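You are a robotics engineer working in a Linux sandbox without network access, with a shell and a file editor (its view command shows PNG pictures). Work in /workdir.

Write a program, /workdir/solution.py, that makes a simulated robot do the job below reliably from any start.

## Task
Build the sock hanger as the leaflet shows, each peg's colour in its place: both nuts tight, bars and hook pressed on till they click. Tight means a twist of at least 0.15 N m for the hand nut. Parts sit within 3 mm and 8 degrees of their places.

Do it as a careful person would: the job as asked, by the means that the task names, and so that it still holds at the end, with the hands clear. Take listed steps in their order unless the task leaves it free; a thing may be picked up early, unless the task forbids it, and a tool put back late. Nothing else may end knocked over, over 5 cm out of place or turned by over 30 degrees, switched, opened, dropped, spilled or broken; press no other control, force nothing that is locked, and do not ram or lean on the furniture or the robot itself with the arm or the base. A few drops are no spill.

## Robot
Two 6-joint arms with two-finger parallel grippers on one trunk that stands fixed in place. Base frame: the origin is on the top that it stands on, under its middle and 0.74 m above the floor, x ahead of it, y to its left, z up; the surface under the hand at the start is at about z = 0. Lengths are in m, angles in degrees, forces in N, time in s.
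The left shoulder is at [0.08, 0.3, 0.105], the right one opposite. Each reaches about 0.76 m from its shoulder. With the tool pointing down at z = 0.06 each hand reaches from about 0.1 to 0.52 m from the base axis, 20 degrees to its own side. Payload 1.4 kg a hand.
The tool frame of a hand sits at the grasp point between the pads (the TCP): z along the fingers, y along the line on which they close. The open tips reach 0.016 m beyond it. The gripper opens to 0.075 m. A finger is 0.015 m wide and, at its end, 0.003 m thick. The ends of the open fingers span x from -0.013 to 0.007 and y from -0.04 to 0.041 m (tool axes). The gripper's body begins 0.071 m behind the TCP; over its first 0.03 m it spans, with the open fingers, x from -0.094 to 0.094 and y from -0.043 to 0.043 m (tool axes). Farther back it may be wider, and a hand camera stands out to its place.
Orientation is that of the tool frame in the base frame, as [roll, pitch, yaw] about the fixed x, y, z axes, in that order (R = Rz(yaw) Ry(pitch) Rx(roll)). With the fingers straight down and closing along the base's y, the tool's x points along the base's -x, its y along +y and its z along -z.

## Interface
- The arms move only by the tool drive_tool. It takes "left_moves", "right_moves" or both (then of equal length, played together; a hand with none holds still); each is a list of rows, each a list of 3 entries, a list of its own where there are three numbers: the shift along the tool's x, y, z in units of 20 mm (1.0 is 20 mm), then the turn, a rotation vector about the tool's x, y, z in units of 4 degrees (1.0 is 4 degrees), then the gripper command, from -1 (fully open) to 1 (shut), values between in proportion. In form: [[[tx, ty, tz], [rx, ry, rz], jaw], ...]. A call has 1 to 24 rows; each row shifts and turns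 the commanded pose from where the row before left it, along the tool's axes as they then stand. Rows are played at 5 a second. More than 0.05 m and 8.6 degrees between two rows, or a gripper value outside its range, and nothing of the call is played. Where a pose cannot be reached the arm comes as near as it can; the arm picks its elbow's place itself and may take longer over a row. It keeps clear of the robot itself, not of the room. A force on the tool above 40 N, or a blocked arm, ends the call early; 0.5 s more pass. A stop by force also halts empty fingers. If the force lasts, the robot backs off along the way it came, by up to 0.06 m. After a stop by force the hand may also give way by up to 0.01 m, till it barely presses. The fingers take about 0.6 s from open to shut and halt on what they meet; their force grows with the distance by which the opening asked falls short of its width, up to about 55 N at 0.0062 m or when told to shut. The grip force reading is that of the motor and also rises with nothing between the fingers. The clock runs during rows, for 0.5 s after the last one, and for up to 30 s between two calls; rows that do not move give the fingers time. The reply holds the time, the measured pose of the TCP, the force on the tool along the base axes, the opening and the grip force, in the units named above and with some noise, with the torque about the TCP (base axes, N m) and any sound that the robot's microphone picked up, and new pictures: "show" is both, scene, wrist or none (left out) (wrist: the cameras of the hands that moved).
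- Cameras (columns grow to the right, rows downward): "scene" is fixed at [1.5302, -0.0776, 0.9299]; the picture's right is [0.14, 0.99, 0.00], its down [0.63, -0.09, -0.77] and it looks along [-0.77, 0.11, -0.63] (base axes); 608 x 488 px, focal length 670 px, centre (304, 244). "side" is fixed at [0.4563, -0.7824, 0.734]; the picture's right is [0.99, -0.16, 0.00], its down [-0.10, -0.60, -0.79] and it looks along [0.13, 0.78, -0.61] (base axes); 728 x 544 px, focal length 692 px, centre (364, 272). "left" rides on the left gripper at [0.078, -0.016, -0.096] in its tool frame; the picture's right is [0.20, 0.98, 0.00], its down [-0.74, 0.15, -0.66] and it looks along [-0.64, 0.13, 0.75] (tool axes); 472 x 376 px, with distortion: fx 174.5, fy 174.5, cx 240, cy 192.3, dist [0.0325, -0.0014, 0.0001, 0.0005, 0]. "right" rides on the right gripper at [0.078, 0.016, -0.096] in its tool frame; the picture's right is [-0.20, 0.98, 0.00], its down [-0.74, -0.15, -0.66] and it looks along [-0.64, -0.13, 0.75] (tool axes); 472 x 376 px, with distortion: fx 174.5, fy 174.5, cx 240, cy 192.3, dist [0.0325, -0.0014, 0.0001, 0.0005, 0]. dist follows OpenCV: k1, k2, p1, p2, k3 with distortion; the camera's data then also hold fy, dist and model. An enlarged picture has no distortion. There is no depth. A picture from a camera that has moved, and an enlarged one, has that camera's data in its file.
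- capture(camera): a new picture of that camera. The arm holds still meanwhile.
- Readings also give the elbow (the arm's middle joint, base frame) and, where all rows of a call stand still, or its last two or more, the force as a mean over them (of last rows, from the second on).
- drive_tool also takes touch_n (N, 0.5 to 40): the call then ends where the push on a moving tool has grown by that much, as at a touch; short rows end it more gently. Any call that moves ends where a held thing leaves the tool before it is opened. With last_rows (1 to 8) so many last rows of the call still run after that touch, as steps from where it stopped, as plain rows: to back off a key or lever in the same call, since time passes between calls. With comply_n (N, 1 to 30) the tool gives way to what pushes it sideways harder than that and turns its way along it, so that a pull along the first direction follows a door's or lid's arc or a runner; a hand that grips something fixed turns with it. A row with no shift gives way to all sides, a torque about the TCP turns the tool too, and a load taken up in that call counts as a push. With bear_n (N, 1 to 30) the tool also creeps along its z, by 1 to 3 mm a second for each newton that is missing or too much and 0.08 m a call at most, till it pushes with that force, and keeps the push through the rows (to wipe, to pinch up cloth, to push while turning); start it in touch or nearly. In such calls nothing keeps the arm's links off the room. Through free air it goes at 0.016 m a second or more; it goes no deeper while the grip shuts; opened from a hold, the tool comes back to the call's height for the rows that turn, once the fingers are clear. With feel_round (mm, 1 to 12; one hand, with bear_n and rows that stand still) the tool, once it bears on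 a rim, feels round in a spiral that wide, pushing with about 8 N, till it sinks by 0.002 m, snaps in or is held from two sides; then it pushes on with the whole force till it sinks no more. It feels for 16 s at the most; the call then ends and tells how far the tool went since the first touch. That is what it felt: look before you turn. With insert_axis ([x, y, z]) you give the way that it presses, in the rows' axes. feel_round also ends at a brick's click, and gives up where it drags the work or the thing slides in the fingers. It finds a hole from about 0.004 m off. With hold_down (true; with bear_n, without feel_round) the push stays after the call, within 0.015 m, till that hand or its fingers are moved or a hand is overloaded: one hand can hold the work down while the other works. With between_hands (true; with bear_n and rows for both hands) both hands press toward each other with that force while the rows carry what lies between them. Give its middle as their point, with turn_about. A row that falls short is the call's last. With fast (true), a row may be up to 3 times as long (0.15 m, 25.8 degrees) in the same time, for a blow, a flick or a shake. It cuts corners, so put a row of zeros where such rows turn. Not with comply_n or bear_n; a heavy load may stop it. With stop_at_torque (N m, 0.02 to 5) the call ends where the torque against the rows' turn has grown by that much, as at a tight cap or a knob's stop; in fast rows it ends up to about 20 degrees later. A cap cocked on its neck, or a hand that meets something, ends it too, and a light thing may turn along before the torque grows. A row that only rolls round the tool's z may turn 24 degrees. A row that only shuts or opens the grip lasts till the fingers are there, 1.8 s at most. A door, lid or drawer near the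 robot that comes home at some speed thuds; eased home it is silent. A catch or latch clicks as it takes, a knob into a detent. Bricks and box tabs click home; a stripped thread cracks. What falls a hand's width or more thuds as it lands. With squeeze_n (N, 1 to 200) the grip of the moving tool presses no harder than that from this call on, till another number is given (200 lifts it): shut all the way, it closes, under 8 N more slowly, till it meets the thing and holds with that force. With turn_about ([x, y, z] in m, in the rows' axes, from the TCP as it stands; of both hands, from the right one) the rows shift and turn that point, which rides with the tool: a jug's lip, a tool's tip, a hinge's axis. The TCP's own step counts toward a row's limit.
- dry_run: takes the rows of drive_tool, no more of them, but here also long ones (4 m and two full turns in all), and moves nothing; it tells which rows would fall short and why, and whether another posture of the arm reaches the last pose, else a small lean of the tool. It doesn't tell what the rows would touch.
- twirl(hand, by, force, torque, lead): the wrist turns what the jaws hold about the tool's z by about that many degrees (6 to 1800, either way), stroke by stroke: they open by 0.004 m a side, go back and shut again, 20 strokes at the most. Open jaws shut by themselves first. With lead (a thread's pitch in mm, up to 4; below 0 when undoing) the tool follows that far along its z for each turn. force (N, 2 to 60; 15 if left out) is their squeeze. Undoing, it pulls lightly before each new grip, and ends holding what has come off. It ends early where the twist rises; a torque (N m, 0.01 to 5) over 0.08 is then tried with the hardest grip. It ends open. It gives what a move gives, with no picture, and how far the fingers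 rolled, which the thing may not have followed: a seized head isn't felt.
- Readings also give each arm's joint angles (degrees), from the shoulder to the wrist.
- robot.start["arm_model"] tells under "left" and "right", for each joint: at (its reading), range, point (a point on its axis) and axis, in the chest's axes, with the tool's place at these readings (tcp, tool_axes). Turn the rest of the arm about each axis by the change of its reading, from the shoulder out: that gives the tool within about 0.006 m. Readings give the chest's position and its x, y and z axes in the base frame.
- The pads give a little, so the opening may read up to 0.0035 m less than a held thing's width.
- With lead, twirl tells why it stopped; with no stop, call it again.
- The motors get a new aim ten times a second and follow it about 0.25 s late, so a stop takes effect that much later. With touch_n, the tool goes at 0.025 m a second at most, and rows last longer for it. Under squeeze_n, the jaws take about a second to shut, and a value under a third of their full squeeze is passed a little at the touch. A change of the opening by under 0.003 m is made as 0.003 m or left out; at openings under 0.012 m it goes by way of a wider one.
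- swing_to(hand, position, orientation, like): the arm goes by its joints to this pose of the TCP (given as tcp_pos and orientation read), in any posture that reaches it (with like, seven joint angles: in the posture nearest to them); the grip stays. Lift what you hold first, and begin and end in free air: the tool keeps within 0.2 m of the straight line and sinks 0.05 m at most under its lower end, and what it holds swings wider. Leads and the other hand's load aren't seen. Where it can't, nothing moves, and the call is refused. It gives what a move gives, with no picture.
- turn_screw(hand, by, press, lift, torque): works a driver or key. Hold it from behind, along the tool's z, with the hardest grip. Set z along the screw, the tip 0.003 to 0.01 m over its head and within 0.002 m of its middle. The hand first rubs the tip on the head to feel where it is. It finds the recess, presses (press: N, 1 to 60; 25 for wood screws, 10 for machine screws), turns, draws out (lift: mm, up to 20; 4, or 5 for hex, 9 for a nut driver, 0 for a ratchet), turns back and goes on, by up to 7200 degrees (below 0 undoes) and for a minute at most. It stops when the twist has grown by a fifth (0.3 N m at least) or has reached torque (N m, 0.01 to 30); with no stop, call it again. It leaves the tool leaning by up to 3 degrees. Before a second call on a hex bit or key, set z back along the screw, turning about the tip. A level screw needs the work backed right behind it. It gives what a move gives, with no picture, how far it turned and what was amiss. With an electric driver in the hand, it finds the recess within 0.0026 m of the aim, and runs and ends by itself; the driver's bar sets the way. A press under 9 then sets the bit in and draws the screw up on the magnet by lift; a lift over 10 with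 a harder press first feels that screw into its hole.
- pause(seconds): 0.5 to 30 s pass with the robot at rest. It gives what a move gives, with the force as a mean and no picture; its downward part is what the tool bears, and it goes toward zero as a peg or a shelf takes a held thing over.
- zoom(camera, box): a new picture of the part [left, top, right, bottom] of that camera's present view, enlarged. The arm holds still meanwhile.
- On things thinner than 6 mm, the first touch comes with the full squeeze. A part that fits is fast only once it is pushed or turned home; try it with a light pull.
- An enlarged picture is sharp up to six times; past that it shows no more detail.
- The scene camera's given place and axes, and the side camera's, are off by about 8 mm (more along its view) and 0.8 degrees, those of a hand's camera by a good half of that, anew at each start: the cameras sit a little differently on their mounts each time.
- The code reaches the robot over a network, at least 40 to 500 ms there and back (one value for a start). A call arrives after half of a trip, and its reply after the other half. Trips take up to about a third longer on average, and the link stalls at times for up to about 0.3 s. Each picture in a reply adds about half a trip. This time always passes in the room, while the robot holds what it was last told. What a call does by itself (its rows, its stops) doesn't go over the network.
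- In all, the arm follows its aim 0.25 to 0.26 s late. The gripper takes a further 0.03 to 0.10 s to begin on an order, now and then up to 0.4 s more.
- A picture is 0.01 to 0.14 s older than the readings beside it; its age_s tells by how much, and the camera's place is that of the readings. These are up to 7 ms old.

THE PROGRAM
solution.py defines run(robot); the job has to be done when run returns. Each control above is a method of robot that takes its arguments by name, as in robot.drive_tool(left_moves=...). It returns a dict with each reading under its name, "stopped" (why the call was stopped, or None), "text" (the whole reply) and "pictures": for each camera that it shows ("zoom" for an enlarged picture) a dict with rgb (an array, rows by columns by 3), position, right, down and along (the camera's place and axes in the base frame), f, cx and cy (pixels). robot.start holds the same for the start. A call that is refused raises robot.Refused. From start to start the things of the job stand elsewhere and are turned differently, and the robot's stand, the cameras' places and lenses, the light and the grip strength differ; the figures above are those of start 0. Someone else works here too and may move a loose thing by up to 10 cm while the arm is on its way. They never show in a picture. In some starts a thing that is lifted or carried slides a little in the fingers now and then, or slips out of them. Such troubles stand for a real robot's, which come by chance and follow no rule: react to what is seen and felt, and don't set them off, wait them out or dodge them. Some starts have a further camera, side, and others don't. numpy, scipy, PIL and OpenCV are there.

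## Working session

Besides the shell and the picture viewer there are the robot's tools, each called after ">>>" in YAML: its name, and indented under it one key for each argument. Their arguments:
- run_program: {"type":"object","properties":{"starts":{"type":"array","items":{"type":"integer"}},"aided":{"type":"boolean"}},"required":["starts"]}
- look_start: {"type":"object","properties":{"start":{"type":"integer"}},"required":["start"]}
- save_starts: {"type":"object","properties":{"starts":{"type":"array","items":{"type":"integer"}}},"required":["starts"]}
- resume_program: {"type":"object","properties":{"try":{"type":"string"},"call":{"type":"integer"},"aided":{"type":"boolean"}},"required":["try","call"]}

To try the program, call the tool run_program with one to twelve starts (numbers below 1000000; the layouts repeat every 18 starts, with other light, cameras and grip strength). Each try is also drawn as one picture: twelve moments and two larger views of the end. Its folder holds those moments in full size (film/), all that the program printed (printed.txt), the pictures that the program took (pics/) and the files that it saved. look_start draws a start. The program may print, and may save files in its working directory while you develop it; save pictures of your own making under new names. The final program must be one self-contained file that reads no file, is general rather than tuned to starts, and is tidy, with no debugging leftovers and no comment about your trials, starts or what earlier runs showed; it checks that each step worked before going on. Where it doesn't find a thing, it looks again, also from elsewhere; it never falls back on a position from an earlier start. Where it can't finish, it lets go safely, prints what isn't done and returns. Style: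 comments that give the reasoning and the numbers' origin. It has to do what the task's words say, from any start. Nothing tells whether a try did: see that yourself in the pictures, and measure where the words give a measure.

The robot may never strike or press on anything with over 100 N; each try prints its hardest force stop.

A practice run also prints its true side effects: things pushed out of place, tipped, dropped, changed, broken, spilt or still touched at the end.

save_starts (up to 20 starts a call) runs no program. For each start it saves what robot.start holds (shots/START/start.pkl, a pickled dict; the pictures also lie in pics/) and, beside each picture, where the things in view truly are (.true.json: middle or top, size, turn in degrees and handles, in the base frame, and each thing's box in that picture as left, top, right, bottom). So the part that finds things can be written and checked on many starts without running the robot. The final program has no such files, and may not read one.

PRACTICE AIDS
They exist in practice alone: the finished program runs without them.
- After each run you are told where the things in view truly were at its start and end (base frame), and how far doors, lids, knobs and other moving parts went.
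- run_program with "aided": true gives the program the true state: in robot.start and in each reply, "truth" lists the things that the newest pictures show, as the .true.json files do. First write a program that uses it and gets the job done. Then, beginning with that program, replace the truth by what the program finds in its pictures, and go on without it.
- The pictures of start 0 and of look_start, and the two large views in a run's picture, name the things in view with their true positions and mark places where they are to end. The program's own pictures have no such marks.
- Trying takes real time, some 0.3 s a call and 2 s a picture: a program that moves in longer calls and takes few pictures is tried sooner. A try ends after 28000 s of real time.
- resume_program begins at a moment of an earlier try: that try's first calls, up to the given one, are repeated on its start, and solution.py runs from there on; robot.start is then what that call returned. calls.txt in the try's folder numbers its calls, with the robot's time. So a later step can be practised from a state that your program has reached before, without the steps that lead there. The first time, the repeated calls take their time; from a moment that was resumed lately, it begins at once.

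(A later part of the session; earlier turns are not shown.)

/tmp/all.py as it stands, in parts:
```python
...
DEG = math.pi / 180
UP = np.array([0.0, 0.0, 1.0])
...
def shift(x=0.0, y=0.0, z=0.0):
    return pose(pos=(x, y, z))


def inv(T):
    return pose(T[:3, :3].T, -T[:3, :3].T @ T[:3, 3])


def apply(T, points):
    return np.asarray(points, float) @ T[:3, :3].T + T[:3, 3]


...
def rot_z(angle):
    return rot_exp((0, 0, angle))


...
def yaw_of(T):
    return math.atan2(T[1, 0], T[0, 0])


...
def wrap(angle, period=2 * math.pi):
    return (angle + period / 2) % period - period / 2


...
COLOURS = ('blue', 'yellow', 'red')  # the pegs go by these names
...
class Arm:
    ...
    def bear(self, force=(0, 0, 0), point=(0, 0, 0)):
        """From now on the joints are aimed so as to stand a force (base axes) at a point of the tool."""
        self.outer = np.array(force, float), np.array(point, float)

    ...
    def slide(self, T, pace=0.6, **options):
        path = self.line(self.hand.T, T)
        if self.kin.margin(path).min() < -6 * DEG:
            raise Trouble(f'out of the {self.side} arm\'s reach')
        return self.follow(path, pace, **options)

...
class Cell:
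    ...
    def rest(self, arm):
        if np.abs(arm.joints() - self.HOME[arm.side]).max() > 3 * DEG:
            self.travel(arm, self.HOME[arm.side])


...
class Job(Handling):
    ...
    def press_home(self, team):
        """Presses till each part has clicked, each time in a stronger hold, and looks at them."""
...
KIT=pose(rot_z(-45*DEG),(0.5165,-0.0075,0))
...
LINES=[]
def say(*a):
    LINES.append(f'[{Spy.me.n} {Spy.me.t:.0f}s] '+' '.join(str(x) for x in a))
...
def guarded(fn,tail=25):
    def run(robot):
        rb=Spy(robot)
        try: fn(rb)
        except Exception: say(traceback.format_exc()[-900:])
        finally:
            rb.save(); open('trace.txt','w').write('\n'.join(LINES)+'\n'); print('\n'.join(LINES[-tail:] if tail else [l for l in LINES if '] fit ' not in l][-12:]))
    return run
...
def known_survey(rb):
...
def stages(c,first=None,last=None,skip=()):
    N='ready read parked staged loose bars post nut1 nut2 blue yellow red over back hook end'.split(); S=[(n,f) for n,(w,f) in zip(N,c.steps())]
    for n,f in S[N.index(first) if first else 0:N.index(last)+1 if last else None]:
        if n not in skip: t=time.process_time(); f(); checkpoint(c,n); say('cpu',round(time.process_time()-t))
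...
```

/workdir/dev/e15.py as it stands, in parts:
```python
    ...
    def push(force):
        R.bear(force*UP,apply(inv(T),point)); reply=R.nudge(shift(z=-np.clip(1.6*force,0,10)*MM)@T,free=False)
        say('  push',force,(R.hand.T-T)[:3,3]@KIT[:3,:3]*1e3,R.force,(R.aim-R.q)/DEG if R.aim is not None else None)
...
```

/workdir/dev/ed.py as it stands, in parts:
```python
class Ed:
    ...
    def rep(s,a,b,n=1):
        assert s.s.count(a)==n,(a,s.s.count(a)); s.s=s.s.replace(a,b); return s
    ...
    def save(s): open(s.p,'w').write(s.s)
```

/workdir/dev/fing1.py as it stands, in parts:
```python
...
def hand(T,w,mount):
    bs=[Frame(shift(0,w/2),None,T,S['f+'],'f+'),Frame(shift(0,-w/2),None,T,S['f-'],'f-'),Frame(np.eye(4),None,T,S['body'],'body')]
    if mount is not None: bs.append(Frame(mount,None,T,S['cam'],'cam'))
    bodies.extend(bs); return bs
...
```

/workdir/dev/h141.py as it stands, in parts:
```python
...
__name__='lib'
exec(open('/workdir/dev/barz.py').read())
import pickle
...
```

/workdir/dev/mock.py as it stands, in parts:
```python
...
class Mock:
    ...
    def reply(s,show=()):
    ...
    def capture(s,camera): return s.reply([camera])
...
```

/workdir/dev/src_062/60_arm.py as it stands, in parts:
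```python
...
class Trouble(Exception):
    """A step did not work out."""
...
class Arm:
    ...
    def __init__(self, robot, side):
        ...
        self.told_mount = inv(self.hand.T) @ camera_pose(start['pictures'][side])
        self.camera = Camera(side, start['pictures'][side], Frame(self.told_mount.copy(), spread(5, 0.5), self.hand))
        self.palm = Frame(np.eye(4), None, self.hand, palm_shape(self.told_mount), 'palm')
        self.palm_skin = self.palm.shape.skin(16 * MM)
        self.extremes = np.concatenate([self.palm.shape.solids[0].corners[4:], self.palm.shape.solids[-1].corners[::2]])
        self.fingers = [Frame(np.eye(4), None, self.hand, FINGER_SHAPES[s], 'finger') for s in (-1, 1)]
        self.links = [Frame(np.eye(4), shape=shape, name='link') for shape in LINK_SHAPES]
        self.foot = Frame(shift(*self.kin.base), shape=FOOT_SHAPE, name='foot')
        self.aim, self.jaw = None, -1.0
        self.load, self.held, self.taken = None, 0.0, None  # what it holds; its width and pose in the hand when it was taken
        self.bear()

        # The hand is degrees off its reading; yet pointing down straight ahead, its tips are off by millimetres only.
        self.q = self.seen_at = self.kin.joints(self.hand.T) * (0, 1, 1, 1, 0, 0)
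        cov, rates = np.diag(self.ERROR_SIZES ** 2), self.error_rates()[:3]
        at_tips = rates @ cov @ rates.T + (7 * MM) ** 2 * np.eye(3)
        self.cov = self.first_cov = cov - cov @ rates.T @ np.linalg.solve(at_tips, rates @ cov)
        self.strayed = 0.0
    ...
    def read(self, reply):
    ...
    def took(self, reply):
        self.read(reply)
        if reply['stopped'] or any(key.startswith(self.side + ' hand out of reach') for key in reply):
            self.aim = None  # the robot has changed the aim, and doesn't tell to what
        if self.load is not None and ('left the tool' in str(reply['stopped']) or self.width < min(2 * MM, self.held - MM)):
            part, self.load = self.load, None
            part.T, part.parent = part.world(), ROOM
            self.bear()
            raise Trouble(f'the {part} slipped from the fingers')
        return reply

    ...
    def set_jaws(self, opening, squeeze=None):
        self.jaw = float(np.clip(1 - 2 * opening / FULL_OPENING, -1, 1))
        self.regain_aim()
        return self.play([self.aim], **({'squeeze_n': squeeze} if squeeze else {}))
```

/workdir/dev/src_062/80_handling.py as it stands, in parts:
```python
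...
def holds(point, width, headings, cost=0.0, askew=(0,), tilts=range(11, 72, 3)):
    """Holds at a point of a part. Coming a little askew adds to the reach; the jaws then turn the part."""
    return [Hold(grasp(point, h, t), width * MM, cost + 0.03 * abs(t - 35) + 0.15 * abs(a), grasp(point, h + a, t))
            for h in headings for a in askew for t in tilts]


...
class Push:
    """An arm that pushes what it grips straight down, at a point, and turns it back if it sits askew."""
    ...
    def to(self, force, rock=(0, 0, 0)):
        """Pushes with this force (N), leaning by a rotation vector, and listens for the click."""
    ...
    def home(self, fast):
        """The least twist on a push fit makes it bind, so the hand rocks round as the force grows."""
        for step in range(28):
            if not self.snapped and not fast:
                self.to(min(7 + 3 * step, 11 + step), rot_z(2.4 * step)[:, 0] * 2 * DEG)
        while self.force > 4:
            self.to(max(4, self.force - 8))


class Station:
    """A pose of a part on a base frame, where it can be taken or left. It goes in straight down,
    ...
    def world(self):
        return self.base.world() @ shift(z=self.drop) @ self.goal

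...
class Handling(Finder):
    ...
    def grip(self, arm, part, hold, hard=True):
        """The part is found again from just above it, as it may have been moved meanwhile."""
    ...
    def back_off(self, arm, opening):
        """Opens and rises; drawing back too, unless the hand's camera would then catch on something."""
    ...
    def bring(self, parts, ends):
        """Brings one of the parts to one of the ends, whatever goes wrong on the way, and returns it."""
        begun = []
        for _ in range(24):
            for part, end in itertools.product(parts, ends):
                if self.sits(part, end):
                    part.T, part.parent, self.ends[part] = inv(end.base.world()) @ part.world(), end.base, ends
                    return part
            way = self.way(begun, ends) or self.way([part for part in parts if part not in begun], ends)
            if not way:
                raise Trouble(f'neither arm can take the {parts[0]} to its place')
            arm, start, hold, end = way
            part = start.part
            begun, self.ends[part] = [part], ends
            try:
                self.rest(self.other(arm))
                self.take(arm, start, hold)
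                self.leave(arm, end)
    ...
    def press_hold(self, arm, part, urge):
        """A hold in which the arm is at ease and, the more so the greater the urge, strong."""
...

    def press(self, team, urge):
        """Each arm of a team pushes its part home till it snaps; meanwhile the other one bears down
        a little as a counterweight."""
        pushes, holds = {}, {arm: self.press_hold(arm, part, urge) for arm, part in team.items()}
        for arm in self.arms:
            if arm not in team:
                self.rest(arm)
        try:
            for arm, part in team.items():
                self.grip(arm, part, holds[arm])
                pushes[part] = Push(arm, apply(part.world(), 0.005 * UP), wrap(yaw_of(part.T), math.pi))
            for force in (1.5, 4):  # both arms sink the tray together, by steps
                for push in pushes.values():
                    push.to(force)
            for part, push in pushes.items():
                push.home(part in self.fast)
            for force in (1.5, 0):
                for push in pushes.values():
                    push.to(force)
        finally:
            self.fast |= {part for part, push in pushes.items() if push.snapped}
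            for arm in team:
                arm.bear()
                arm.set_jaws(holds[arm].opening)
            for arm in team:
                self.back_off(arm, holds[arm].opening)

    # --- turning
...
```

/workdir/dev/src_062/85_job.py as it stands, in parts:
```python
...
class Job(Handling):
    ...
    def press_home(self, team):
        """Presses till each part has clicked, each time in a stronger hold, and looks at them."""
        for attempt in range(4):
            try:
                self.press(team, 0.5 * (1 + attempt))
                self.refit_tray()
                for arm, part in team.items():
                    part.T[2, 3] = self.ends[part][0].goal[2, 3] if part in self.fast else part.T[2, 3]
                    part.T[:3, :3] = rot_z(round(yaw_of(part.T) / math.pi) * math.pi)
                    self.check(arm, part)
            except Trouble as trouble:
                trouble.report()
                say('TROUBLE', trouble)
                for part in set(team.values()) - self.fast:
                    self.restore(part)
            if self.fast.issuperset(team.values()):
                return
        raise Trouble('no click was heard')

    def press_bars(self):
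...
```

```bash
cd /workdir; cat src/70_cell.py
```

```text
# ---------------------------------------------------------------- the workplace

def cube(middle, half):
    return np.asarray(middle) + np.array(list(np.ndindex(2, 2, 2))) * 2 * np.asarray(half) - half


def spaced(path, step):
    """The same path of joints in even steps."""
    done = np.r_[0, np.cumsum(np.linalg.norm(np.diff(path, axis=0) * (1, 1, 1, 0.6, 0.6, 0.4), axis=1) + 1e-9)]
    marks = np.linspace(0, done[-1], int(done[-1] / step) + 3)
    return np.transpose([np.interp(marks, done, column) for column in path.T])


def relaxed(path, faults):
    """Bends a path, like a taut string, away from where it has faults (Gauss-Newton)."""
    for turn in range(26):
        path = spaced(path, max(5 - 0.17 * turn, 2.2 - 0.02 * turn) * DEG)
        trials = path[1:-1, None] + 0.002 * np.eye(7, 6, -1)
        miss = faults(trials.reshape(-1, 6)).reshape(len(trials), 7, -1) + 4 * MM
        if turn > 15 and miss.max() < 2.5 * MM:
            break
        weight = (miss[:, :1] > 0) / np.sqrt(1 + np.sum(miss[:, :1] > 0, 2, keepdims=True))
        rates = (miss[:, 1:] - miss[:, :1]) / 0.002 * weight
        bend = np.diff(np.eye(len(path)), 2, axis=0)
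        tension = 0.002 * np.kron(bend.T @ bend + 0.01 * np.eye(len(path)), np.eye(6))[6:-6, 6:-6]
        pull = (rates @ (miss[:, :1] * weight).transpose(0, 2, 1)).ravel() + 0.002 * (bend.T @ bend @ path)[1:-1].ravel()
        step = np.linalg.solve(block_diag(*(rates @ rates.transpose(0, 2, 1))) + tension + 0.001 * np.eye(len(pull)), pull)
        path[1:-1] -= np.clip(step, -5 * DEG, 5 * DEG).reshape(-1, 6)
    return path


class Cell:
    """All that is known of the workplace, with the means to look at it and to move in it."""

    # Postures in which an arm is well out of the other one's way.
    HOME = {'left': np.array([-6, -25, 75, 76, 0, 0]) * DEG, 'right': np.array([-45, 20, 55, 80, 0, 0]) * DEG}

    def __init__(self, robot):
        self.robot, pictures = robot, robot.start['pictures']
        self.arms = [Arm(robot, side) for side in ('left', 'right')]
        self.fixed = [Camera(name, pictures[name], Frame(camera_pose(pictures[name]), spread((8, 8, 14), 0.8)))
                      for name in ('scene', 'side') if name in pictures]
        self.stand = [Frame(np.eye(4), shape=TRUNK_SHAPE, name='trunk')] + [arm.foot for arm in self.arms]
        self.things, self.random = [], np.random.default_rng(0)
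        self.missed = []  # things that are being looked for, and may yet be where they were

    def add(self, name, T, parent=ROOM):
        self.things.append(Frame(T, None, parent, SHAPES[name], name))
        return self.things[-1]

    def other(self, arm):
        return self.arms[arm is self.arms[0]]

    def kit(self):
        return [thing for thing in self.things if thing.name != 'leaflet']

    def scene(self):
        return self.things + self.stand + [body for arm in self.arms for body in arm.bodies()]

    # --- looking

    def snap(self, camera, points=None):
        """An enlarged picture of the region that holds these points (the whole view if left out)."""
        arm = next((arm for arm in self.arms if arm.camera is camera), None)
        if arm and crook(arm.q) < 40 * DEG:
            self.robot.pause(seconds=0.8)  # an outstretched arm quivers after a move
        box = [0, 0, *map(int, camera.size)] if points is None else camera.box_round(points)
        picture = self.robot.zoom(camera=camera.name, box=box)['pictures']['zoom']
        if arm:
            q = arm.kin.joints(camera_pose(picture) @ inv(arm.told_mount))
            arm.set_joints(q if np.all(np.abs(q - arm.q) < 2 * DEG) else arm.q)
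        return View(picture, camera.frame)

    def refit_tray(self):
        """The tray slides a little under side loads, and more if something catches on it."""
        region = apply(self.tray.T, cube((0, 0, 0.06), (0.3, 0.12, 0.06)))
        views = [self.snap(camera, region) for camera in self.fixed]
        for doubt, tries in ((4, 1), (15, 4), (40, 6)):
            self.tray.cov = standing(doubt, doubt / 4)
            fit = Fit(views, self.kit(), self.scene(), [self.tray]).solve(tries)
            say('tray', pose_step(fit.priors[0], self.tray.T) * MMD)
            if fit.agrees():
                return
            fit.undo()

    def fit(self, shots, free, bodies, attempts=4):
        """Takes pictures (each shot is a camera and a region), and fits the `free` frames to them, and with
        these the cameras and hands concerned. If the views don't bear that out, it waits till all is still
        and tries harder with new ones, then looks whether the tray has slid, then doubts the hands."""
        views = [self.snap(*shot) for shot in shots]
        eyes = [view.eye for view in views]
        arms = {arm: arm.cov for arm in self.arms if any(arm.hand in frame.chain() for frame in eyes + bodies)}
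        free = [arm.hand for arm in arms] + [camera.frame for camera in self.fixed if camera.frame in eyes] + free
        unsure = any(np.trace(arm.hand.cov[:3, :3]) > (8 * MM) ** 2 for arm in arms)
        for attempt in range(attempts if arms else 2):
            if attempt == 1:
                self.robot.pause(seconds=1.5)
                views = [self.snap(*shot) for shot in shots]
            if attempt == 2:
                self.refit_tray()
            if attempt == 3:
                views = views + [self.snap(arm.camera) for arm in arms if arm.camera.frame in eyes]
                for arm in arms:
                    arm.trust(arm.cov + arm.first_cov)
            fit = Fit(views, bodies, self.scene(), free).solve(5 if attempt or unsure else 1)
            if fit.agrees():
                return fit
            fit.undo()
        for arm, cov in arms.items():
            arm.trust(cov)
        return fit

    def keep(self, fit, body=None, least=0.4):
        """Undoes a fit that is not borne out or doesn't show the body. Else the hands and the fixed cameras
        are calibrated by it, though not beyond some tenths of a millimetre, as the shapes have their faults."""
        if not (fit.agrees() and fit.shows(body, least)):
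            fit.undo()
            return False
        for arm in self.arms:
            if arm.hand in fit.free:
                info = np.linalg.inv(fit.cov_of(arm.hand) + spread(0.25, 0.1)) + 0.02 * np.linalg.inv(arm.hand.cov)
                arm.learn_place(fit.priors[fit.free.index(arm.hand)], np.linalg.inv(info))
        for camera in self.fixed:
            if camera.frame in fit.free:
                camera.frame.cov = fit.cov_of(camera.frame) + spread((0.3, 0.3, 1), 0.02)
        return True

    def find_mount(self, arm):
        """The fingers, open and nearly shut, show where the camera truly sits on the hand."""
        tip = cube((-0.02, 0, -0.012), (0.032, 0.014, 0.034))
        for opening in (FULL_OPENING, 0.02):
            arm.set_jaws(opening)
            tips = np.concatenate([apply(finger.world(), tip) for finger in arm.fingers])
            fit = Fit([self.snap(arm.camera, tips)], arm.fingers, self.scene(), [arm.camera.frame]).solve()
            if fit.support()[0] < 0.4:
                fit.undo()
                return False
            arm.camera.frame.cov = fit.cov + spread(0.4, 0.1)
        return True

    # --- moving

    def gaps(self, arm, joints, opening, ignore=(), load=None, reach=0.03):
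        """The gap from each point of an arm and its load to all else, for a batch of true joints."""
        tools, links = arm.layout(joints)
        skin = arm.skin(opening)
        if load is not None:
            skin = np.r_[skin, apply(load.T, SKINS[load.name])]
        points = skin @ tools[:, :3, :3].transpose(0, 2, 1) + tools[:, None, :3, 3]
        shoulder, upper = links[:, :1], unit(links[:, 3:4] - links[:, :1])
        along = np.clip(np.sum((points - shoulder) * upper, 2, keepdims=True), 0, UPPER_ARM)
        own = np.linalg.norm(points - shoulder - along * upper, axis=2) - LINK_RADIUS - 8 * MM
        of_skin = np.minimum(np.minimum(points[..., 2], own), reach)
        of_links = np.full(links.shape[:2], reach + LINK_RADIUS)
        low, high = points.min(1), points.max(1)
        for body in self.scene() + self.missed:
            if body in ignore or body is arm.load or body in arm.bodies():
                continue
            T = body.world()
            corners = apply(T, cube(body.shape.middle, (body.shape.high - body.shape.low) / 2))
            near = np.nonzero(np.all((high > corners.min(0) - reach) & (low < corners.max(0) + reach), 1))[0]
            if len(near):
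                of_skin[near] = np.minimum(of_skin[near], body.shape.gap(apply(inv(T), points[near]), reach))
            if body.name == 'corners' or (body is not arm.foot and corners[:, 2].max() > 0.135):
                of_links = np.minimum(of_links, body.shape.gap(apply(inv(T), links), reach + LINK_RADIUS))
        if load is not None and load.shape.radius > 0.15:  # it moves with the arm, so it may come 1 cm nearer to it
            T = tools @ load.T
            to_load = load.shape.gap((links - T[:, None, :3, 3]) @ T[:, :3, :3], reach + LINK_RADIUS)
            of_links = np.minimum(of_links, to_load + 0.01)
        return np.c_[of_skin, of_links - LINK_RADIUS]

    def route(self, arm, goal, opening, room, lean=math.pi):
        """A path of true joints that keeps `room` from things (near its ends, what these have)
        and leans the hand by no more than `lean`; None if none is found."""
        start = arm.joints()
        ends = np.array([start, goal])
        had, tips = self.gaps(arm, ends, opening, load=arm.load, reach=room), arm.kin.tool(ends)
        least, play = np.minimum(had.min(0) - MM, 4 * MM), min(4 * DEG, *arm.kin.margin(ends))

        def faults(joints):
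            """By how much each demand is missed, in metres or, for angles, as an arc of 0.2 m."""
            tools = arm.kin.tool(joints)
            away = np.linalg.norm(tools[:, None, :3, 3] - tips[:, :3, 3], axis=2)
            need = np.minimum(room, (had.min(1) - 4 * MM + 0.12 * away).min(1))
            leaning = np.arccos(np.clip((tools[:, :3, :3] @ tips[0, 2, :3])[:, 2], -1, 1))
            return np.c_[np.maximum(need[:, None], least) - self.gaps(arm, joints, opening, load=arm.load, reach=room + 6 * MM),
                         0.2 * (leaning - lean), 0.2 * (play - 2 * DEG - arm.kin.margin(joints))]

        # Drawing the shoulder back raises the hand from any posture; but the wrist has to stay 4 cm off the axis
        # of the arm's swing, where rows can't steer it. Plain arches come first, then bent ones, which may miss
        # the demands by a little more each time.
        wrists = arm.kin.chain(ends)[1][:, -1] - arm.kin.base
        most = np.arctan2(np.hypot(*wrists[:, :2].T) - 0.04, wrists[:, 2])
        arches = [np.array([start, *ends - np.outer(np.minimum(back * DEG, most), np.eye(6)[1]), goal])
                  for back in (0, 6, 12, 22)]
        for k, arch in enumerate(arches + arches[::-1]):
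            path = spaced(arch if k < len(arches) else relaxed(arch, faults), 1.5 * DEG)
            allowed = max(MM, (k - 3) * max(1.2 * MM, 0.13 * had.min()))
            if all(faults(path[i::5]).max() < allowed for i in range(min(5, len(path)))):
                return path
        return None

    def draw_back(self, arm):
        """Draws a load out from under things, level and toward the wrist, if that way is free."""
        T = shift(*-0.06 * unit((arm.hand.T[:3, 2] + 0.3 * (arm.hand.T[:3, 3] - arm.kin.base)) * (1, 1, 0))) @ arm.hand.T
        path = arm.line(arm.hand.T, T)
        if arm.load is None or arm.kin.margin(path).min() <= 0 or self.gaps(arm, path[1:], arm.width, load=arm.load).min() <= MM:
            return False
        arm.slide(T, 0.4)
        return True

    def travel(self, arm, T, opening=None, pace=1.0, room=0.018, lean=math.pi):
        """Goes round things to a tool pose or a posture. The room allows for an arm that cuts corners."""
        goal = arm.joints(T) if np.ndim(T) == 2 else T
        if arm.kin.margin(goal) < -3 * DEG:
            raise Trouble(f'out of the {arm.side} arm\'s reach')
        for attempt in range(4):
            path = self.route(arm, goal, max(arm.width, opening or 0), room, lean)
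            if path is not None:
                break
            if attempt == 3 or not self.draw_back(arm):
                raise Trouble(f'no free way for the {arm.side} arm')
        if opening is not None:
            arm.jaw = 1 - 2 * opening / FULL_OPENING
        ahead = path
        for _ in range(3):
            stopped = arm.follow(ahead, pace)['stopped']
            if not stopped and (arm.aim is not None or np.abs(arm.joints() - goal).max() < 6 * DEG):
                return
            # A row can fall short, and a laden arm can trail so far that it counts as blocked.
            # If it meets no force, it goes on more slowly.
            at, pace = np.abs(path - arm.joints()).max(1).argmin(), 0.6 * pace
            if (stopped and 'blocked' not in stopped) or np.linalg.norm(arm.force) > 8:
                break
            ahead = np.r_[[arm.joints()], path[at:]]
        if arm.load is not None:  # it goes back the way it came, as there may be nothing under it here
            arm.follow(np.r_[[arm.joints()], path[at::-1]], pace)
        raise Trouble(f'the {arm.side} arm did not get there: {stopped or "a row fell short"}')

    def rest(self, arm):
        if np.abs(arm.joints() - self.HOME[arm.side]).max() > 3 * DEG:
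            self.travel(arm, self.HOME[arm.side])
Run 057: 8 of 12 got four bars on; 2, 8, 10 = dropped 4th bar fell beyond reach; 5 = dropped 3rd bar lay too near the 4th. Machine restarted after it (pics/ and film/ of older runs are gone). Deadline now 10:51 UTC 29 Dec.
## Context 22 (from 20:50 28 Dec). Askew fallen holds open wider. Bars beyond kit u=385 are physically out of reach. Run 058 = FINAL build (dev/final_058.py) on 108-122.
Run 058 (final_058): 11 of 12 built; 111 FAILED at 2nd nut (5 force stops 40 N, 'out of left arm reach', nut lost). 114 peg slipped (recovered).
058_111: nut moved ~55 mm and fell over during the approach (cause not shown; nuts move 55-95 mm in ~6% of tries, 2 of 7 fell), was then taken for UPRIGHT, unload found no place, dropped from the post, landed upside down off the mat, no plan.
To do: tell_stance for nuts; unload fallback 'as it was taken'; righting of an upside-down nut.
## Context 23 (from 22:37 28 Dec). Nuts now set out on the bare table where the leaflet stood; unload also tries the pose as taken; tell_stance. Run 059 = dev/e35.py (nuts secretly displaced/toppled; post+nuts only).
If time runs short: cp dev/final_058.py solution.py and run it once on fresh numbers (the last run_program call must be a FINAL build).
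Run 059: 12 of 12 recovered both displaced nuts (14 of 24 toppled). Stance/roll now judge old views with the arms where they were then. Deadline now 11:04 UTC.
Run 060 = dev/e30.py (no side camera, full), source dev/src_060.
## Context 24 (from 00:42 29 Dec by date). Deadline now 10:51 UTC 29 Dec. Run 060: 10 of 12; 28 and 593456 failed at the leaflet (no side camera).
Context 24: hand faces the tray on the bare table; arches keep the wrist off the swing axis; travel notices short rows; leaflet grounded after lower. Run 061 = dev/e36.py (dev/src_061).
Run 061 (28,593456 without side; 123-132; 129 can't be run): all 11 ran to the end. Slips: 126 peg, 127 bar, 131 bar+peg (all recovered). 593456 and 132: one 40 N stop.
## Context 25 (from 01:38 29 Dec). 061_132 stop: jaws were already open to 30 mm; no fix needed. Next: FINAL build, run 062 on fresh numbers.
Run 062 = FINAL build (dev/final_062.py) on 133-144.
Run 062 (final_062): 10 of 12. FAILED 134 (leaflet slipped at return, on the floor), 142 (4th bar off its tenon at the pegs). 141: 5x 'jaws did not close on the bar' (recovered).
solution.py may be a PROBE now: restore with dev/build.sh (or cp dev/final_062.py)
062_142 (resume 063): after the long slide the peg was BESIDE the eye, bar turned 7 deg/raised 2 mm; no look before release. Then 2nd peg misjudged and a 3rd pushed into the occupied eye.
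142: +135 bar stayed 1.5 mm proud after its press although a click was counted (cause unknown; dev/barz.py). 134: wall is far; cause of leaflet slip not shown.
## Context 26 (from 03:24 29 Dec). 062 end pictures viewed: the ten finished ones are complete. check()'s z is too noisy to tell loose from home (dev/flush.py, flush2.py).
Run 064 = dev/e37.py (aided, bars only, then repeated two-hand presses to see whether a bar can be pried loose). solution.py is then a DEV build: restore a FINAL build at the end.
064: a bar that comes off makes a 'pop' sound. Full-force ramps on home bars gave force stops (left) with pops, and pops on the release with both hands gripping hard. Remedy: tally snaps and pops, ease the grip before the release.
```

```bash
cd /workdir; cat runs/*/trace.txt 2>/dev/null | grep -o "'heard': [^}]*" | sort | uniq -c | sort -rn | head -20; grep -l "'pop'" runs/*/trace.txt; echo; grep -v '\] fit ' runs/064_start142/trace.txt | awk '/^\[27[4-9] |^\[28[0-9] |^\[29[0-3] /' | cut -c1-200
```

```text
    495 'heard': 'snap'
     14 'heard': 'pop'
      9 'heard': 'thud'
runs/064_start124/trace.txt
runs/064_start127/trace.txt
runs/064_start141/trace.txt
runs/064_start142/trace.txt
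runs/064_start29/trace.txt
runs/064_start4/trace.txt
runs/064_start44/trace.txt

[274 432s]   push left 31 [ -0.51  -2.86 -19.16] [-0.46 -1.49 -0.23] [ 5.4 -4.7 30.8] [ 0.55  7.62  6.41  4.27  5.2  -1.14]
[275 433s]   push left 32 [ -1.87  -2.96 -20.63] [-0.44  2.25 -0.04] [-2.4  4.  28.2] [-0.57  9.37  5.35  2.38  5.45 -0.95]
[276 434s]   push left 33 [ -1.44  -3.18 -20.41] [-1.38  0.91 -0.43] [ 1.5 -5.1 30.9] [1.11 7.86 6.7  2.95 6.92 0.18]
[277 436s]   push left 34 [ -0.61  -3.41 -20.78] [-0.25 -0.79 -0.03] [ 6.4 -2.1 33.1] [-0.64  8.51  6.7   4.24  5.62 -1.33]
[278 437s]   push left 34.0 [ -2.15  -3.69 -22.22] [-0.76  2.91 -0.18] [-5.9  2.6 29.6] [0.78 9.95 5.08 2.68 6.32 0.4 ]
[279 438s] STOPPED swing_to stopped (left hand): the force on the tool passed its limit at 40 N (the readings are from after the stop); the commanded pose is now the measured one
[279 438s] EXTRA {'heard': 'pop'}
[279 438s]   push left 34.0 [  3.66  -1.52 -18.26] [ 0.1  -1.45 -0.5 ] [ 2.3 -1.9  4.6] None
[280 440s]   push left 31.6 [ -2.05  -5.16 -32.32] [-0.61  2.27  0.27] [ 0.9  0.7 24.9] [-0.57  8.09  4.61  4.03  4.84 -0.76]
[281 441s]   push left 31.6 [ -2.35  -5.14 -31.39] [-2.75  2.89 -0.22] [-0.8 -1.8 24.6] [0.77 6.44 4.77 3.51 5.5  0.14]
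[282 442s] EXTRA {'heard': 'snap'}
[282 442s]   push left 23.6 [ -0.67  -3.63 -28.15] [-1.81  0.95  0.05] [ 0.2  1.2 17.2] [-0.5   4.82  4.01  2.95  2.72 -0.91]
[283 444s]   push left 15.6 [ -1.25  -2.71 -24.84] [-1.17  0.77  0.13] [-1.7  2.6  9.6] [-0.37  2.96  1.7   2.65  1.68 -0.58]
[284 445s]   push left 7.6 [ -1.43  -1.89 -22.54] [-0.83  0.62  0.19] [-1.9  1.8  2.9] [-0.39  0.92  0.25  1.61  0.34 -0.04]
[285 446s]   push left 4 [ -1.5   -1.08 -20.46] [-0.52  0.55  0.17] [-1.9  1.7  0.2] [-0.33  0.01 -0.23  0.97 -0.1   0.42]
[286 447s] EXTRA {'heard': 'pop'}
[286 447s]   push right 1.5 [ 1.94 -1.47 -2.56] [-0.45 -0.68  0.17] [0.5 1.3 2.8] [-0.2   1.74  0.21  0.88 -0.74  0.27]
[287 448s]   push left 1.5 [-0.92 -0.97 -7.18] [-0.12  0.37 -0.19] [-0.2  1.1 -0.4] [-0.17 -0.48 -1.06  1.03 -0.24  0.21]
[288 450s]   push right 0 [ 1.01 -1.39 -0.75] [-0.61 -0.21 -0.08] [-10.6  -2.6  -4. ] [ 0.04 -0.48  0.17 -1.04 -0.71  0.59]
[289 451s]   push left 0 [ 0.17 -0.68 -1.19] [-0.   -0.02  0.06] [-0.9 -0.4 -0.2] [ 0.45 -0.07 -0.84  0.65 -0.48 -0.22]
```

```bash
cd /workdir; cat dev/mock.py; cat dev/lint.py
```

```text
"""Kinematic stand-in for the robot: catches Python errors and joint limits before a real run."""
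import pickle,sys,os,numpy as np,time
src=open('solution.py').read(); G={}; exec(compile(src,'solution.py','exec'),G); globals().update({k:v for k,v in G.items() if not k.startswith('__')})
class Mock:
    class Refused(Exception): pass
    def __init__(s,n=1):
        s.start=pickle.load(open(f'shots/{n}/start.pkl','rb')); s.t=0; s.n=0; s.pics=0; s.w={'left':.075,'right':.075}
        s.T={h:pose(Rotation.from_euler('xyz',s.start[h+'_orientation'],degrees=True).as_matrix(),s.start[h+'_tcp_pos']) for h in ('left','right')}
        s.K={h:Kinematics(s.start['arm_model'][h],s.start['chest position']) for h in s.T}
        s.mount={h:inv(s.T[h])@camera_pose(s.start['pictures'][h]) for h in s.T}
        s.q={h:s.K[h].joints(s.T[h]) for h in s.T}
    def adopt(s,c):
        for a in c.arms: s.q[a.side]=a.q.copy(); s.T[a.side]=a.kin.tool(a.q if a.aim is None else a.aim); s.w[a.side]=a.width
    def track(s,h):
        c=s.K[h].joints(s.T[h]); assert np.all(np.isfinite(c)); s.q[h]=np.clip(s.q[h],c-Arm.LAG[1],c-Arm.LAG[0])
    def reply(s,show=()):
        r={k:v for k,v in s.start.items() if k not in('pictures','arm_model')}; r['time']=s.t; s.n+=1; r['pictures']={}; R={}; r['text']=''; r.update({'heard':'snap'} if any(a.outer[0][2]>9 for a in getattr(Spy.me.cell,'arms',[])) else {})
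        for h in s.T:
            R[h]=T=s.K[h].tool(s.q[h]); r[h+'_grip_width']=s.w[h]
            r[h+'_tcp_pos']=T[:3,3].tolist(); r[h+'_orientation']=Rotation.from_matrix(T[:3,:3]).as_euler('xyz',degrees=True).tolist(); r[h+'_joint angles']=s.K[h].to_reading(s.q[h])
        for c in show:
            p=dict(s.start['pictures'][c]); s.pics+=1; p['rgb']=p['rgb']*0+100
            if c in s.T:
                E=R[c]@s.mount[c]; p.update(position=E[:3,3],right=E[:3,0],down=E[:3,1],along=E[:3,2])
            r['pictures'][c]=p
        return r
    def drive_tool(s,left_moves=None,right_moves=None,show=None,**kw):
        for h,rows in (('left',left_moves),('right',right_moves)):
            if rows is None: continue
            assert 1<=len(rows)<=24
            k=3 if kw.get('fast') else 1
            for t,w,j in rows:
                assert np.linalg.norm(t)*.02<=.05*k and np.linalg.norm(w)*4<=8.6*k and -1<=j<=1,(t,w,j)
                s.T[h]=step_pose(s.T[h],np.r_[np.array(t)*.02,np.array(w)*4*DEG]); assert s.K[h].margin(s.K[h].joints(s.T[h]))>-.2; s.track(h); s.w[h]=(1-j)/2*.075
            n=len(rows); c=Spy.me.cell
            if c is not None:
                a=c.arms[h=='right']; P=apply(a.hand.T,np.c_[np.full(200,.003),np.linspace(-.02,.02,200),np.full(200,.007)])
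                for t in c.things:
                    if t.name not in('tray','spine'):
                        i=np.nonzero(t.shape.gap(apply(inv(t.world()),P))<.006)[0]
                        if len(i): s.w[h]=max(s.w[h],getattr(c,'expect',0) -(.0017 if t.name!='leaflet' else 0))
        s.t+=.2*n+.7; return s.reply([h for h,m in (('left',left_moves),('right',right_moves)) if m] if show=='wrist' else ())
    def swing_to(s,hand,position,orientation,like=None):
        s.T[hand]=pose(Rotation.from_euler('xyz',orientation,degrees=True).as_matrix(),position); s.t+=1; s.track(hand); return s.reply()
    def pause(s,seconds): s.t+=seconds; return s.reply()
    def capture(s,camera): return s.reply([camera])
    def zoom(s,camera,box):
        r=s.reply([camera]); s.t+=.2; return {'stopped':None,'text':'','pictures':{'zoom':r['pictures'][camera]}}
_g=Handling.grip
def _grip(self,arm,part,hold,*a,**k):
    self.expect=hold.width; return _g(self,arm,part,hold,*a,**k)
Handling.grip=_grip
_t=Handling.turn
def _turn(self,arm,tools,sq,pace,**k):
    self.expect=.022; t,s=_t(self,arm,tools,sq,pace,**k); return t,bool(k)
Handling.turn=_turn
_ml=Job.move_leaflet
def _mv(self,*a): self.expect=.003; return _ml(self,*a)
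Job.move_leaflet=_mv
# blank pictures: fits change nothing and claim success
_real=Fit.search
Fit.search=lambda self,scale:(_real(self,scale) if self.views[0].rgb.std()>1 else 0)
_sup=Fit.support
Fit.support=lambda self,body=None,view=None:(_sup(self,body,view) if self.views[0].rgb.std()>1 else (1.,200))
m=Mock(int(sys.argv[1]) if len(sys.argv)>1 else 1); os.chdir('/tmp'); t0=time.time(); run(m); print('mock ok: calls',m.n,'pictures',m.pics,'time',round(m.t),'cpu',round(time.time()-t0,1))
"""Unused and undefined names in solution.py."""
import ast,builtins,collections,re
src=open('/workdir/solution.py').read(); tree=ast.parse(src)
loads=collections.Counter(n.id for n in ast.walk(tree) if isinstance(n,ast.Name) and isinstance(n.ctx,ast.Load))
attrs=collections.Counter(n.attr for n in ast.walk(tree) if isinstance(n,ast.Attribute) and isinstance(n.ctx,ast.Load))
G={}; exec(compile(src,'s','exec'),G)
for k in G:
    if not k.startswith('__') and not loads[k] and k!='run': print('unused global',k)
for n in ast.walk(tree):
    if isinstance(n,ast.ClassDef):
        for f in n.body:
            if isinstance(f,ast.FunctionDef) and not f.name.startswith('__') and not attrs[f.name]: print('unused method',n.name,f.name)
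    if isinstance(n,ast.Attribute) and isinstance(n.ctx,ast.Store) and not attrs[n.attr]: print('unused attr',n.attr,n.lineno)
tops=[f for n in tree.body for f in ([n] if isinstance(n,ast.FunctionDef) else n.body if isinstance(n,ast.ClassDef) else []) if isinstance(f,ast.FunctionDef)]
for f in tops:
    st={n.id for n in ast.walk(f) if isinstance(n,ast.Name) and isinstance(n.ctx,ast.Store)}|{a.arg for a in ast.walk(f) if isinstance(a,ast.arg)}
    df={n.name for n in ast.walk(f) if isinstance(n,(ast.FunctionDef,ast.ExceptHandler)) and n is not f}
    ld={n.id for n in ast.walk(f) if isinstance(n,ast.Name) and isinstance(n.ctx,ast.Load)}
    for k in st-ld-{'_','self'}: print('unused local',f.name,k)
    for k in ld-st-df-set(G)-set(dir(builtins)): print('UNDEFINED',f.name,k)
L=src.split('\n')
for i,l in enumerate(L):
    if len(l)>130: print('long',i+1,len(l))
    if l!=l.rstrip(): print('trailing',i+1)
    if l.startswith('# -----') and (L[i-1] or L[i-2] or not L[i-3]): print('blank lines before',i+1)
print(len(L),'lines')
```

```bash
cd /workdir
python3 - <<'E'
import sys; sys.path.insert(0,'/workdir/dev')
from ed import Ed
e=Ed('src/60_arm.py')
e.rep("""        self.aim, self.jaw = None, -1.0
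""","""        self.aim, self.jaw, self.heard = None, -1.0, ''
""")
e.rep("""        self.read(reply)
        if reply['stopped'] or any(""","""        self.read(reply)
        self.heard += reply.get('heard', '')
        if reply['stopped'] or any(""")
e.save()
e=Ed('src/80_handling.py')
e.rep('''        """The least twist on a push fit makes it bind, so the hand rocks round as the force grows."""
''','''        """The least twist on a push fit makes it bind, so the hand rocks round as the force grows. Afterwards
        the grip is eased to what the last 4 N need, as a hard one could prise the part off when the spine tilts."""
''')
e.rep("""            self.to(max(4, self.force - 8))

""","""            self.to(max(4, self.force - 8))
        self.arm.set_jaws(0, 10)

""")
e.rep("""            way = self.way(begun, ends) or self.way([part for part in parts if part not in begun], ends)
""","""            taken = any(np.linalg.norm((part.world() - ends[0].world())[:3, 3]) < 0.02 for part in begun)
            way = self.way(begun, ends) or self.way([part for part in parts if part not in begun and not taken], ends)
""")
e.rep('''    def press(self, team, urge):
''','''    def popped(self):
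        return sum(arm.heard.count('pop') for arm in self.arms)

    def all_home(self, team):
        """Whether the sounds add up: a part snaps as it goes home, and pops if it comes off again."""
        return sum(arm.heard.count('snap') for arm in self.arms) - self.popped() >= len(team)

    def press(self, team, urge):
''')
e.rep("""                self.grip(arm, part, holds[arm])
                pushes""","""                self.grip(arm, part, holds[arm], hard=part not in self.fast)
                pushes""")
e.rep("""                push.home(part in self.fast)
""","""                push.home(part in self.fast or (self.popped() and self.all_home(team)))
""")
e.rep("""            for arm in team:
                self.back_off(arm, holds[arm].opening)

""","""            for arm in team:
                self.back_off(arm, holds[arm].opening)
            if self.popped():  # the sound doesn't tell which of two parts it was
                self.fast = self.fast.union(team.values()) if self.all_home(team) else self.fast.difference(team.values())

""")
e.save()
e=Ed('src/85_job.py')
e.rep('''        """Presses till each part has clicked, each time in a stronger hold, and looks at them."""
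        for attempt in range(4):
''','''        """Presses till each part has clicked, each time in a stronger hold, and looks at them.
        Of two parts, the one that then stands higher is the likelier to be loose, and is pressed first."""
        for arm in self.arms:
            arm.heard = ''
        for attempt in range(5):
''')
e.rep("""                return
        raise Trouble('no click was heard')""","""                return
            team = dict(sorted(team.items(), key=lambda pair: -pair[1].T[2, 3]))
        raise Trouble('no click was heard')""")
e.save()
E
diff -r dev/src_062 src
```

```text
diff -r dev/src_062/60_arm.py src/60_arm.py
64c64
<         self.aim, self.jaw = None, -1.0
---
>         self.aim, self.jaw, self.heard = None, -1.0, ''
226a227
>         self.heard += reply.get('heard', '')
diff -r dev/src_062/80_handling.py src/80_handling.py
144c144,145
<         """The least twist on a push fit makes it bind, so the hand rocks round as the force grows."""
---
>         """The least twist on a push fit makes it bind, so the hand rocks round as the force grows. Afterwards
>         the grip is eased to what the last 4 N need, as a hard one could prise the part off when the spine tilts."""
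149a151
>         self.arm.set_jaws(0, 10)
615c617,618
<             way = self.way(begun, ends) or self.way([part for part in parts if part not in begun], ends)
---
>             taken = any(np.linalg.norm((part.world() - ends[0].world())[:3, 3]) < 0.02 for part in begun)
>             way = self.way(begun, ends) or self.way([part for part in parts if part not in begun and not taken], ends)
660a664,670
>     def popped(self):
>         return sum(arm.heard.count('pop') for arm in self.arms)
> 
>     def all_home(self, team):
>         """Whether the sounds add up: a part snaps as it goes home, and pops if it comes off again."""
>         return sum(arm.heard.count('snap') for arm in self.arms) - self.popped() >= len(team)
> 
670c680
<                 self.grip(arm, part, holds[arm])
---
>                 self.grip(arm, part, holds[arm], hard=part not in self.fast)
676c686
<                 push.home(part in self.fast)
---
>                 push.home(part in self.fast or (self.popped() and self.all_home(team)))
686a697,698
>             if self.popped():  # the sound doesn't tell which of two parts it was
>                 self.fast = self.fast.union(team.values()) if self.all_home(team) else self.fast.difference(team.values())
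diff -r dev/src_062/85_job.py src/85_job.py
155,156c155,159
<         """Presses till each part has clicked, each time in a stronger hold, and looks at them."""
<         for attempt in range(4):
---
>         """Presses till each part has clicked, each time in a stronger hold, and looks at them.
>         Of two parts, the one that then stands higher is the likelier to be loose, and is pressed first."""
>         for arm in self.arms:
>             arm.heard = ''
>         for attempt in range(5):
170a174
>             team = dict(sorted(team.items(), key=lambda pair: -pair[1].T[2, 3]))
```

```bash
cd /workdir; python3 - <<'E'
import sys; sys.path.insert(0,'/workdir/dev')
from ed import Ed
e=Ed('src/80_handling.py')
e.rep("""            taken = any(np.linalg.norm((part.world() - ends[0].world())[:3, 3]) < 0.02 for part in begun)
            way = self.way(begun, ends) or self.way([part for part in parts if part not in begun and not taken], ends)
""","""            blocked = any(np.linalg.norm((part.world() - ends[0].world())[:3, 3] * (1, 1, 0.4)) < 0.015 for part in begun)
            way = self.way(begun, ends) or self.way([part for part in parts if part not in begun and not blocked], ends)
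""")
e.save()
E
cat > dev/e38.py <<'E'
# bars only; then pops are provoked with the old two-hand press on bars that are home, and press_home has to recover
def main(rb):
    c=Job(rb); rb.cell=c
    def report(tag):
        got={}
        for cam in c.fixed:
            r=rb.capture(camera=cam.name)
            for t in r.get('truth') or []:
                if 'bar' in t['name']:
                    u=round(apply(inv(KIT),np.array(t['centre']))[0]*1e3); got[u]=t['centre'][2]
        say('TRUTH',tag,sorted(got.items()),'fast',[b in c.fast for b in c.bars])
    if type(rb.r).__name__=='Mock':
        c=known_survey(rb); c.colours=COLOURS; left,right=c.arms
        left.slide(shift(z=0.04) @ left.hand.T); right.slide(shift(0, -0.01, 0.03) @ right.hand.T); c.rest(right)
        stages(c,'parked','loose',skip=['staged'])
    else: stages(c,None,'loose',skip=['staged'])
    left,right=c.arms; team={right:c.bars[3],left:c.bars[0]}
    report('loose')
    c.press_home(team); report('pressed')
    for i in (0,3):
        def provoke(team,urge):
            del c.press
            left.heard+='snapsnap'
            pushes, holds = {}, {arm: c.press_hold(arm, part, 1.0) for arm, part in team.items()}
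            try:
                for arm, part in team.items():
                    c.grip(arm, part, holds[arm])
                    pushes[part] = Push(arm, apply(part.world(), 0.005 * UP), wrap(yaw_of(part.T), math.pi))
                for force in (1.5, 4):
                    for push in pushes.values(): push.to(force)
                push=pushes[c.bars[i]]
                for step in range(28):
                    if not push.snapped: push.to(min(7 + 3 * step, 11 + step), rot_z(2.4 * step)[:, 0] * 2 * DEG)
                while push.force > 4: push.to(max(4, push.force - 8))
                for force in (1.5, 0):
                    for push in pushes.values(): push.to(force)
            finally:
                for arm in team:
                    arm.bear(); arm.set_jaws(holds[arm].opening)
                for arm in team: c.back_off(arm, holds[arm].opening)
                if c.popped():
                    c.fast = c.fast.union(team.values()) if c.all_home(team) else c.fast.difference(team.values())
                report('provoked%d'%i)
        c.press=provoke
        try: c.press_home(team)
        except Trouble as t: say('TROUBLE',t)
        report('recovered%d'%i)
    for t in ({right:c.bars[2]},{right:c.bars[1]}): c.press_home(t)
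    report('end')
    say('summary',len([l for l in LINES if 'TROUBLE' in l]),'troubles',len([l for l in LINES if 'snap' in l]),'snaps',len([l for l in LINES if "'pop" in l]),'pops')
run=guarded(main,1)
E
export OMP_NUM_THREADS=1 OPENBLAS_NUM_THREADS=1; dev/build.sh dev/e38.py && timeout 500 python3 dev/mock.py 1; grep -v '\] fit ' /tmp/trace.txt | grep -E "TRUTH|TROUBLE|Error|press " | cut -c1-200
```

```text
[323 285s] summary 0 troubles 6 snaps 0 pops
mock ok: calls 323 pictures 126 time 285 cpu 49.2
[130 133s] TRUTH loose [] fast [False, False, False, False]
[130 133s] press right bar (42, 90) 7.2 29.083250042031466 34
[130 133s] press left bar (0, -90) 15.4 34.0 54
[179 176s] TRUTH pressed [] fast [True, False, False, True]
[179 176s] press right bar (42, 90) 21.7 29.083250042031466 34
[179 176s] press left bar (0, -90) 32.4 34.0 54
[216 206s] TRUTH provoked0 [] fast [True, False, False, True]
[225 208s] TRUTH recovered0 [] fast [True, False, False, True]
[225 208s] press right bar (42, 90) 21.7 29.083250042031466 34
[225 208s] press left bar (0, -90) 32.4 34.0 54
[262 239s] TRUTH provoked3 [] fast [True, False, False, True]
[271 241s] TRUTH recovered3 [] fast [True, False, False, True]
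[271 241s] press right bar (36, 90) 10.0 33.50763493343104 33
[298 266s] press right bar (33, 90) 12.0 34.0 48
[323 285s] TRUTH end [] fast [True, True, True, True]
```

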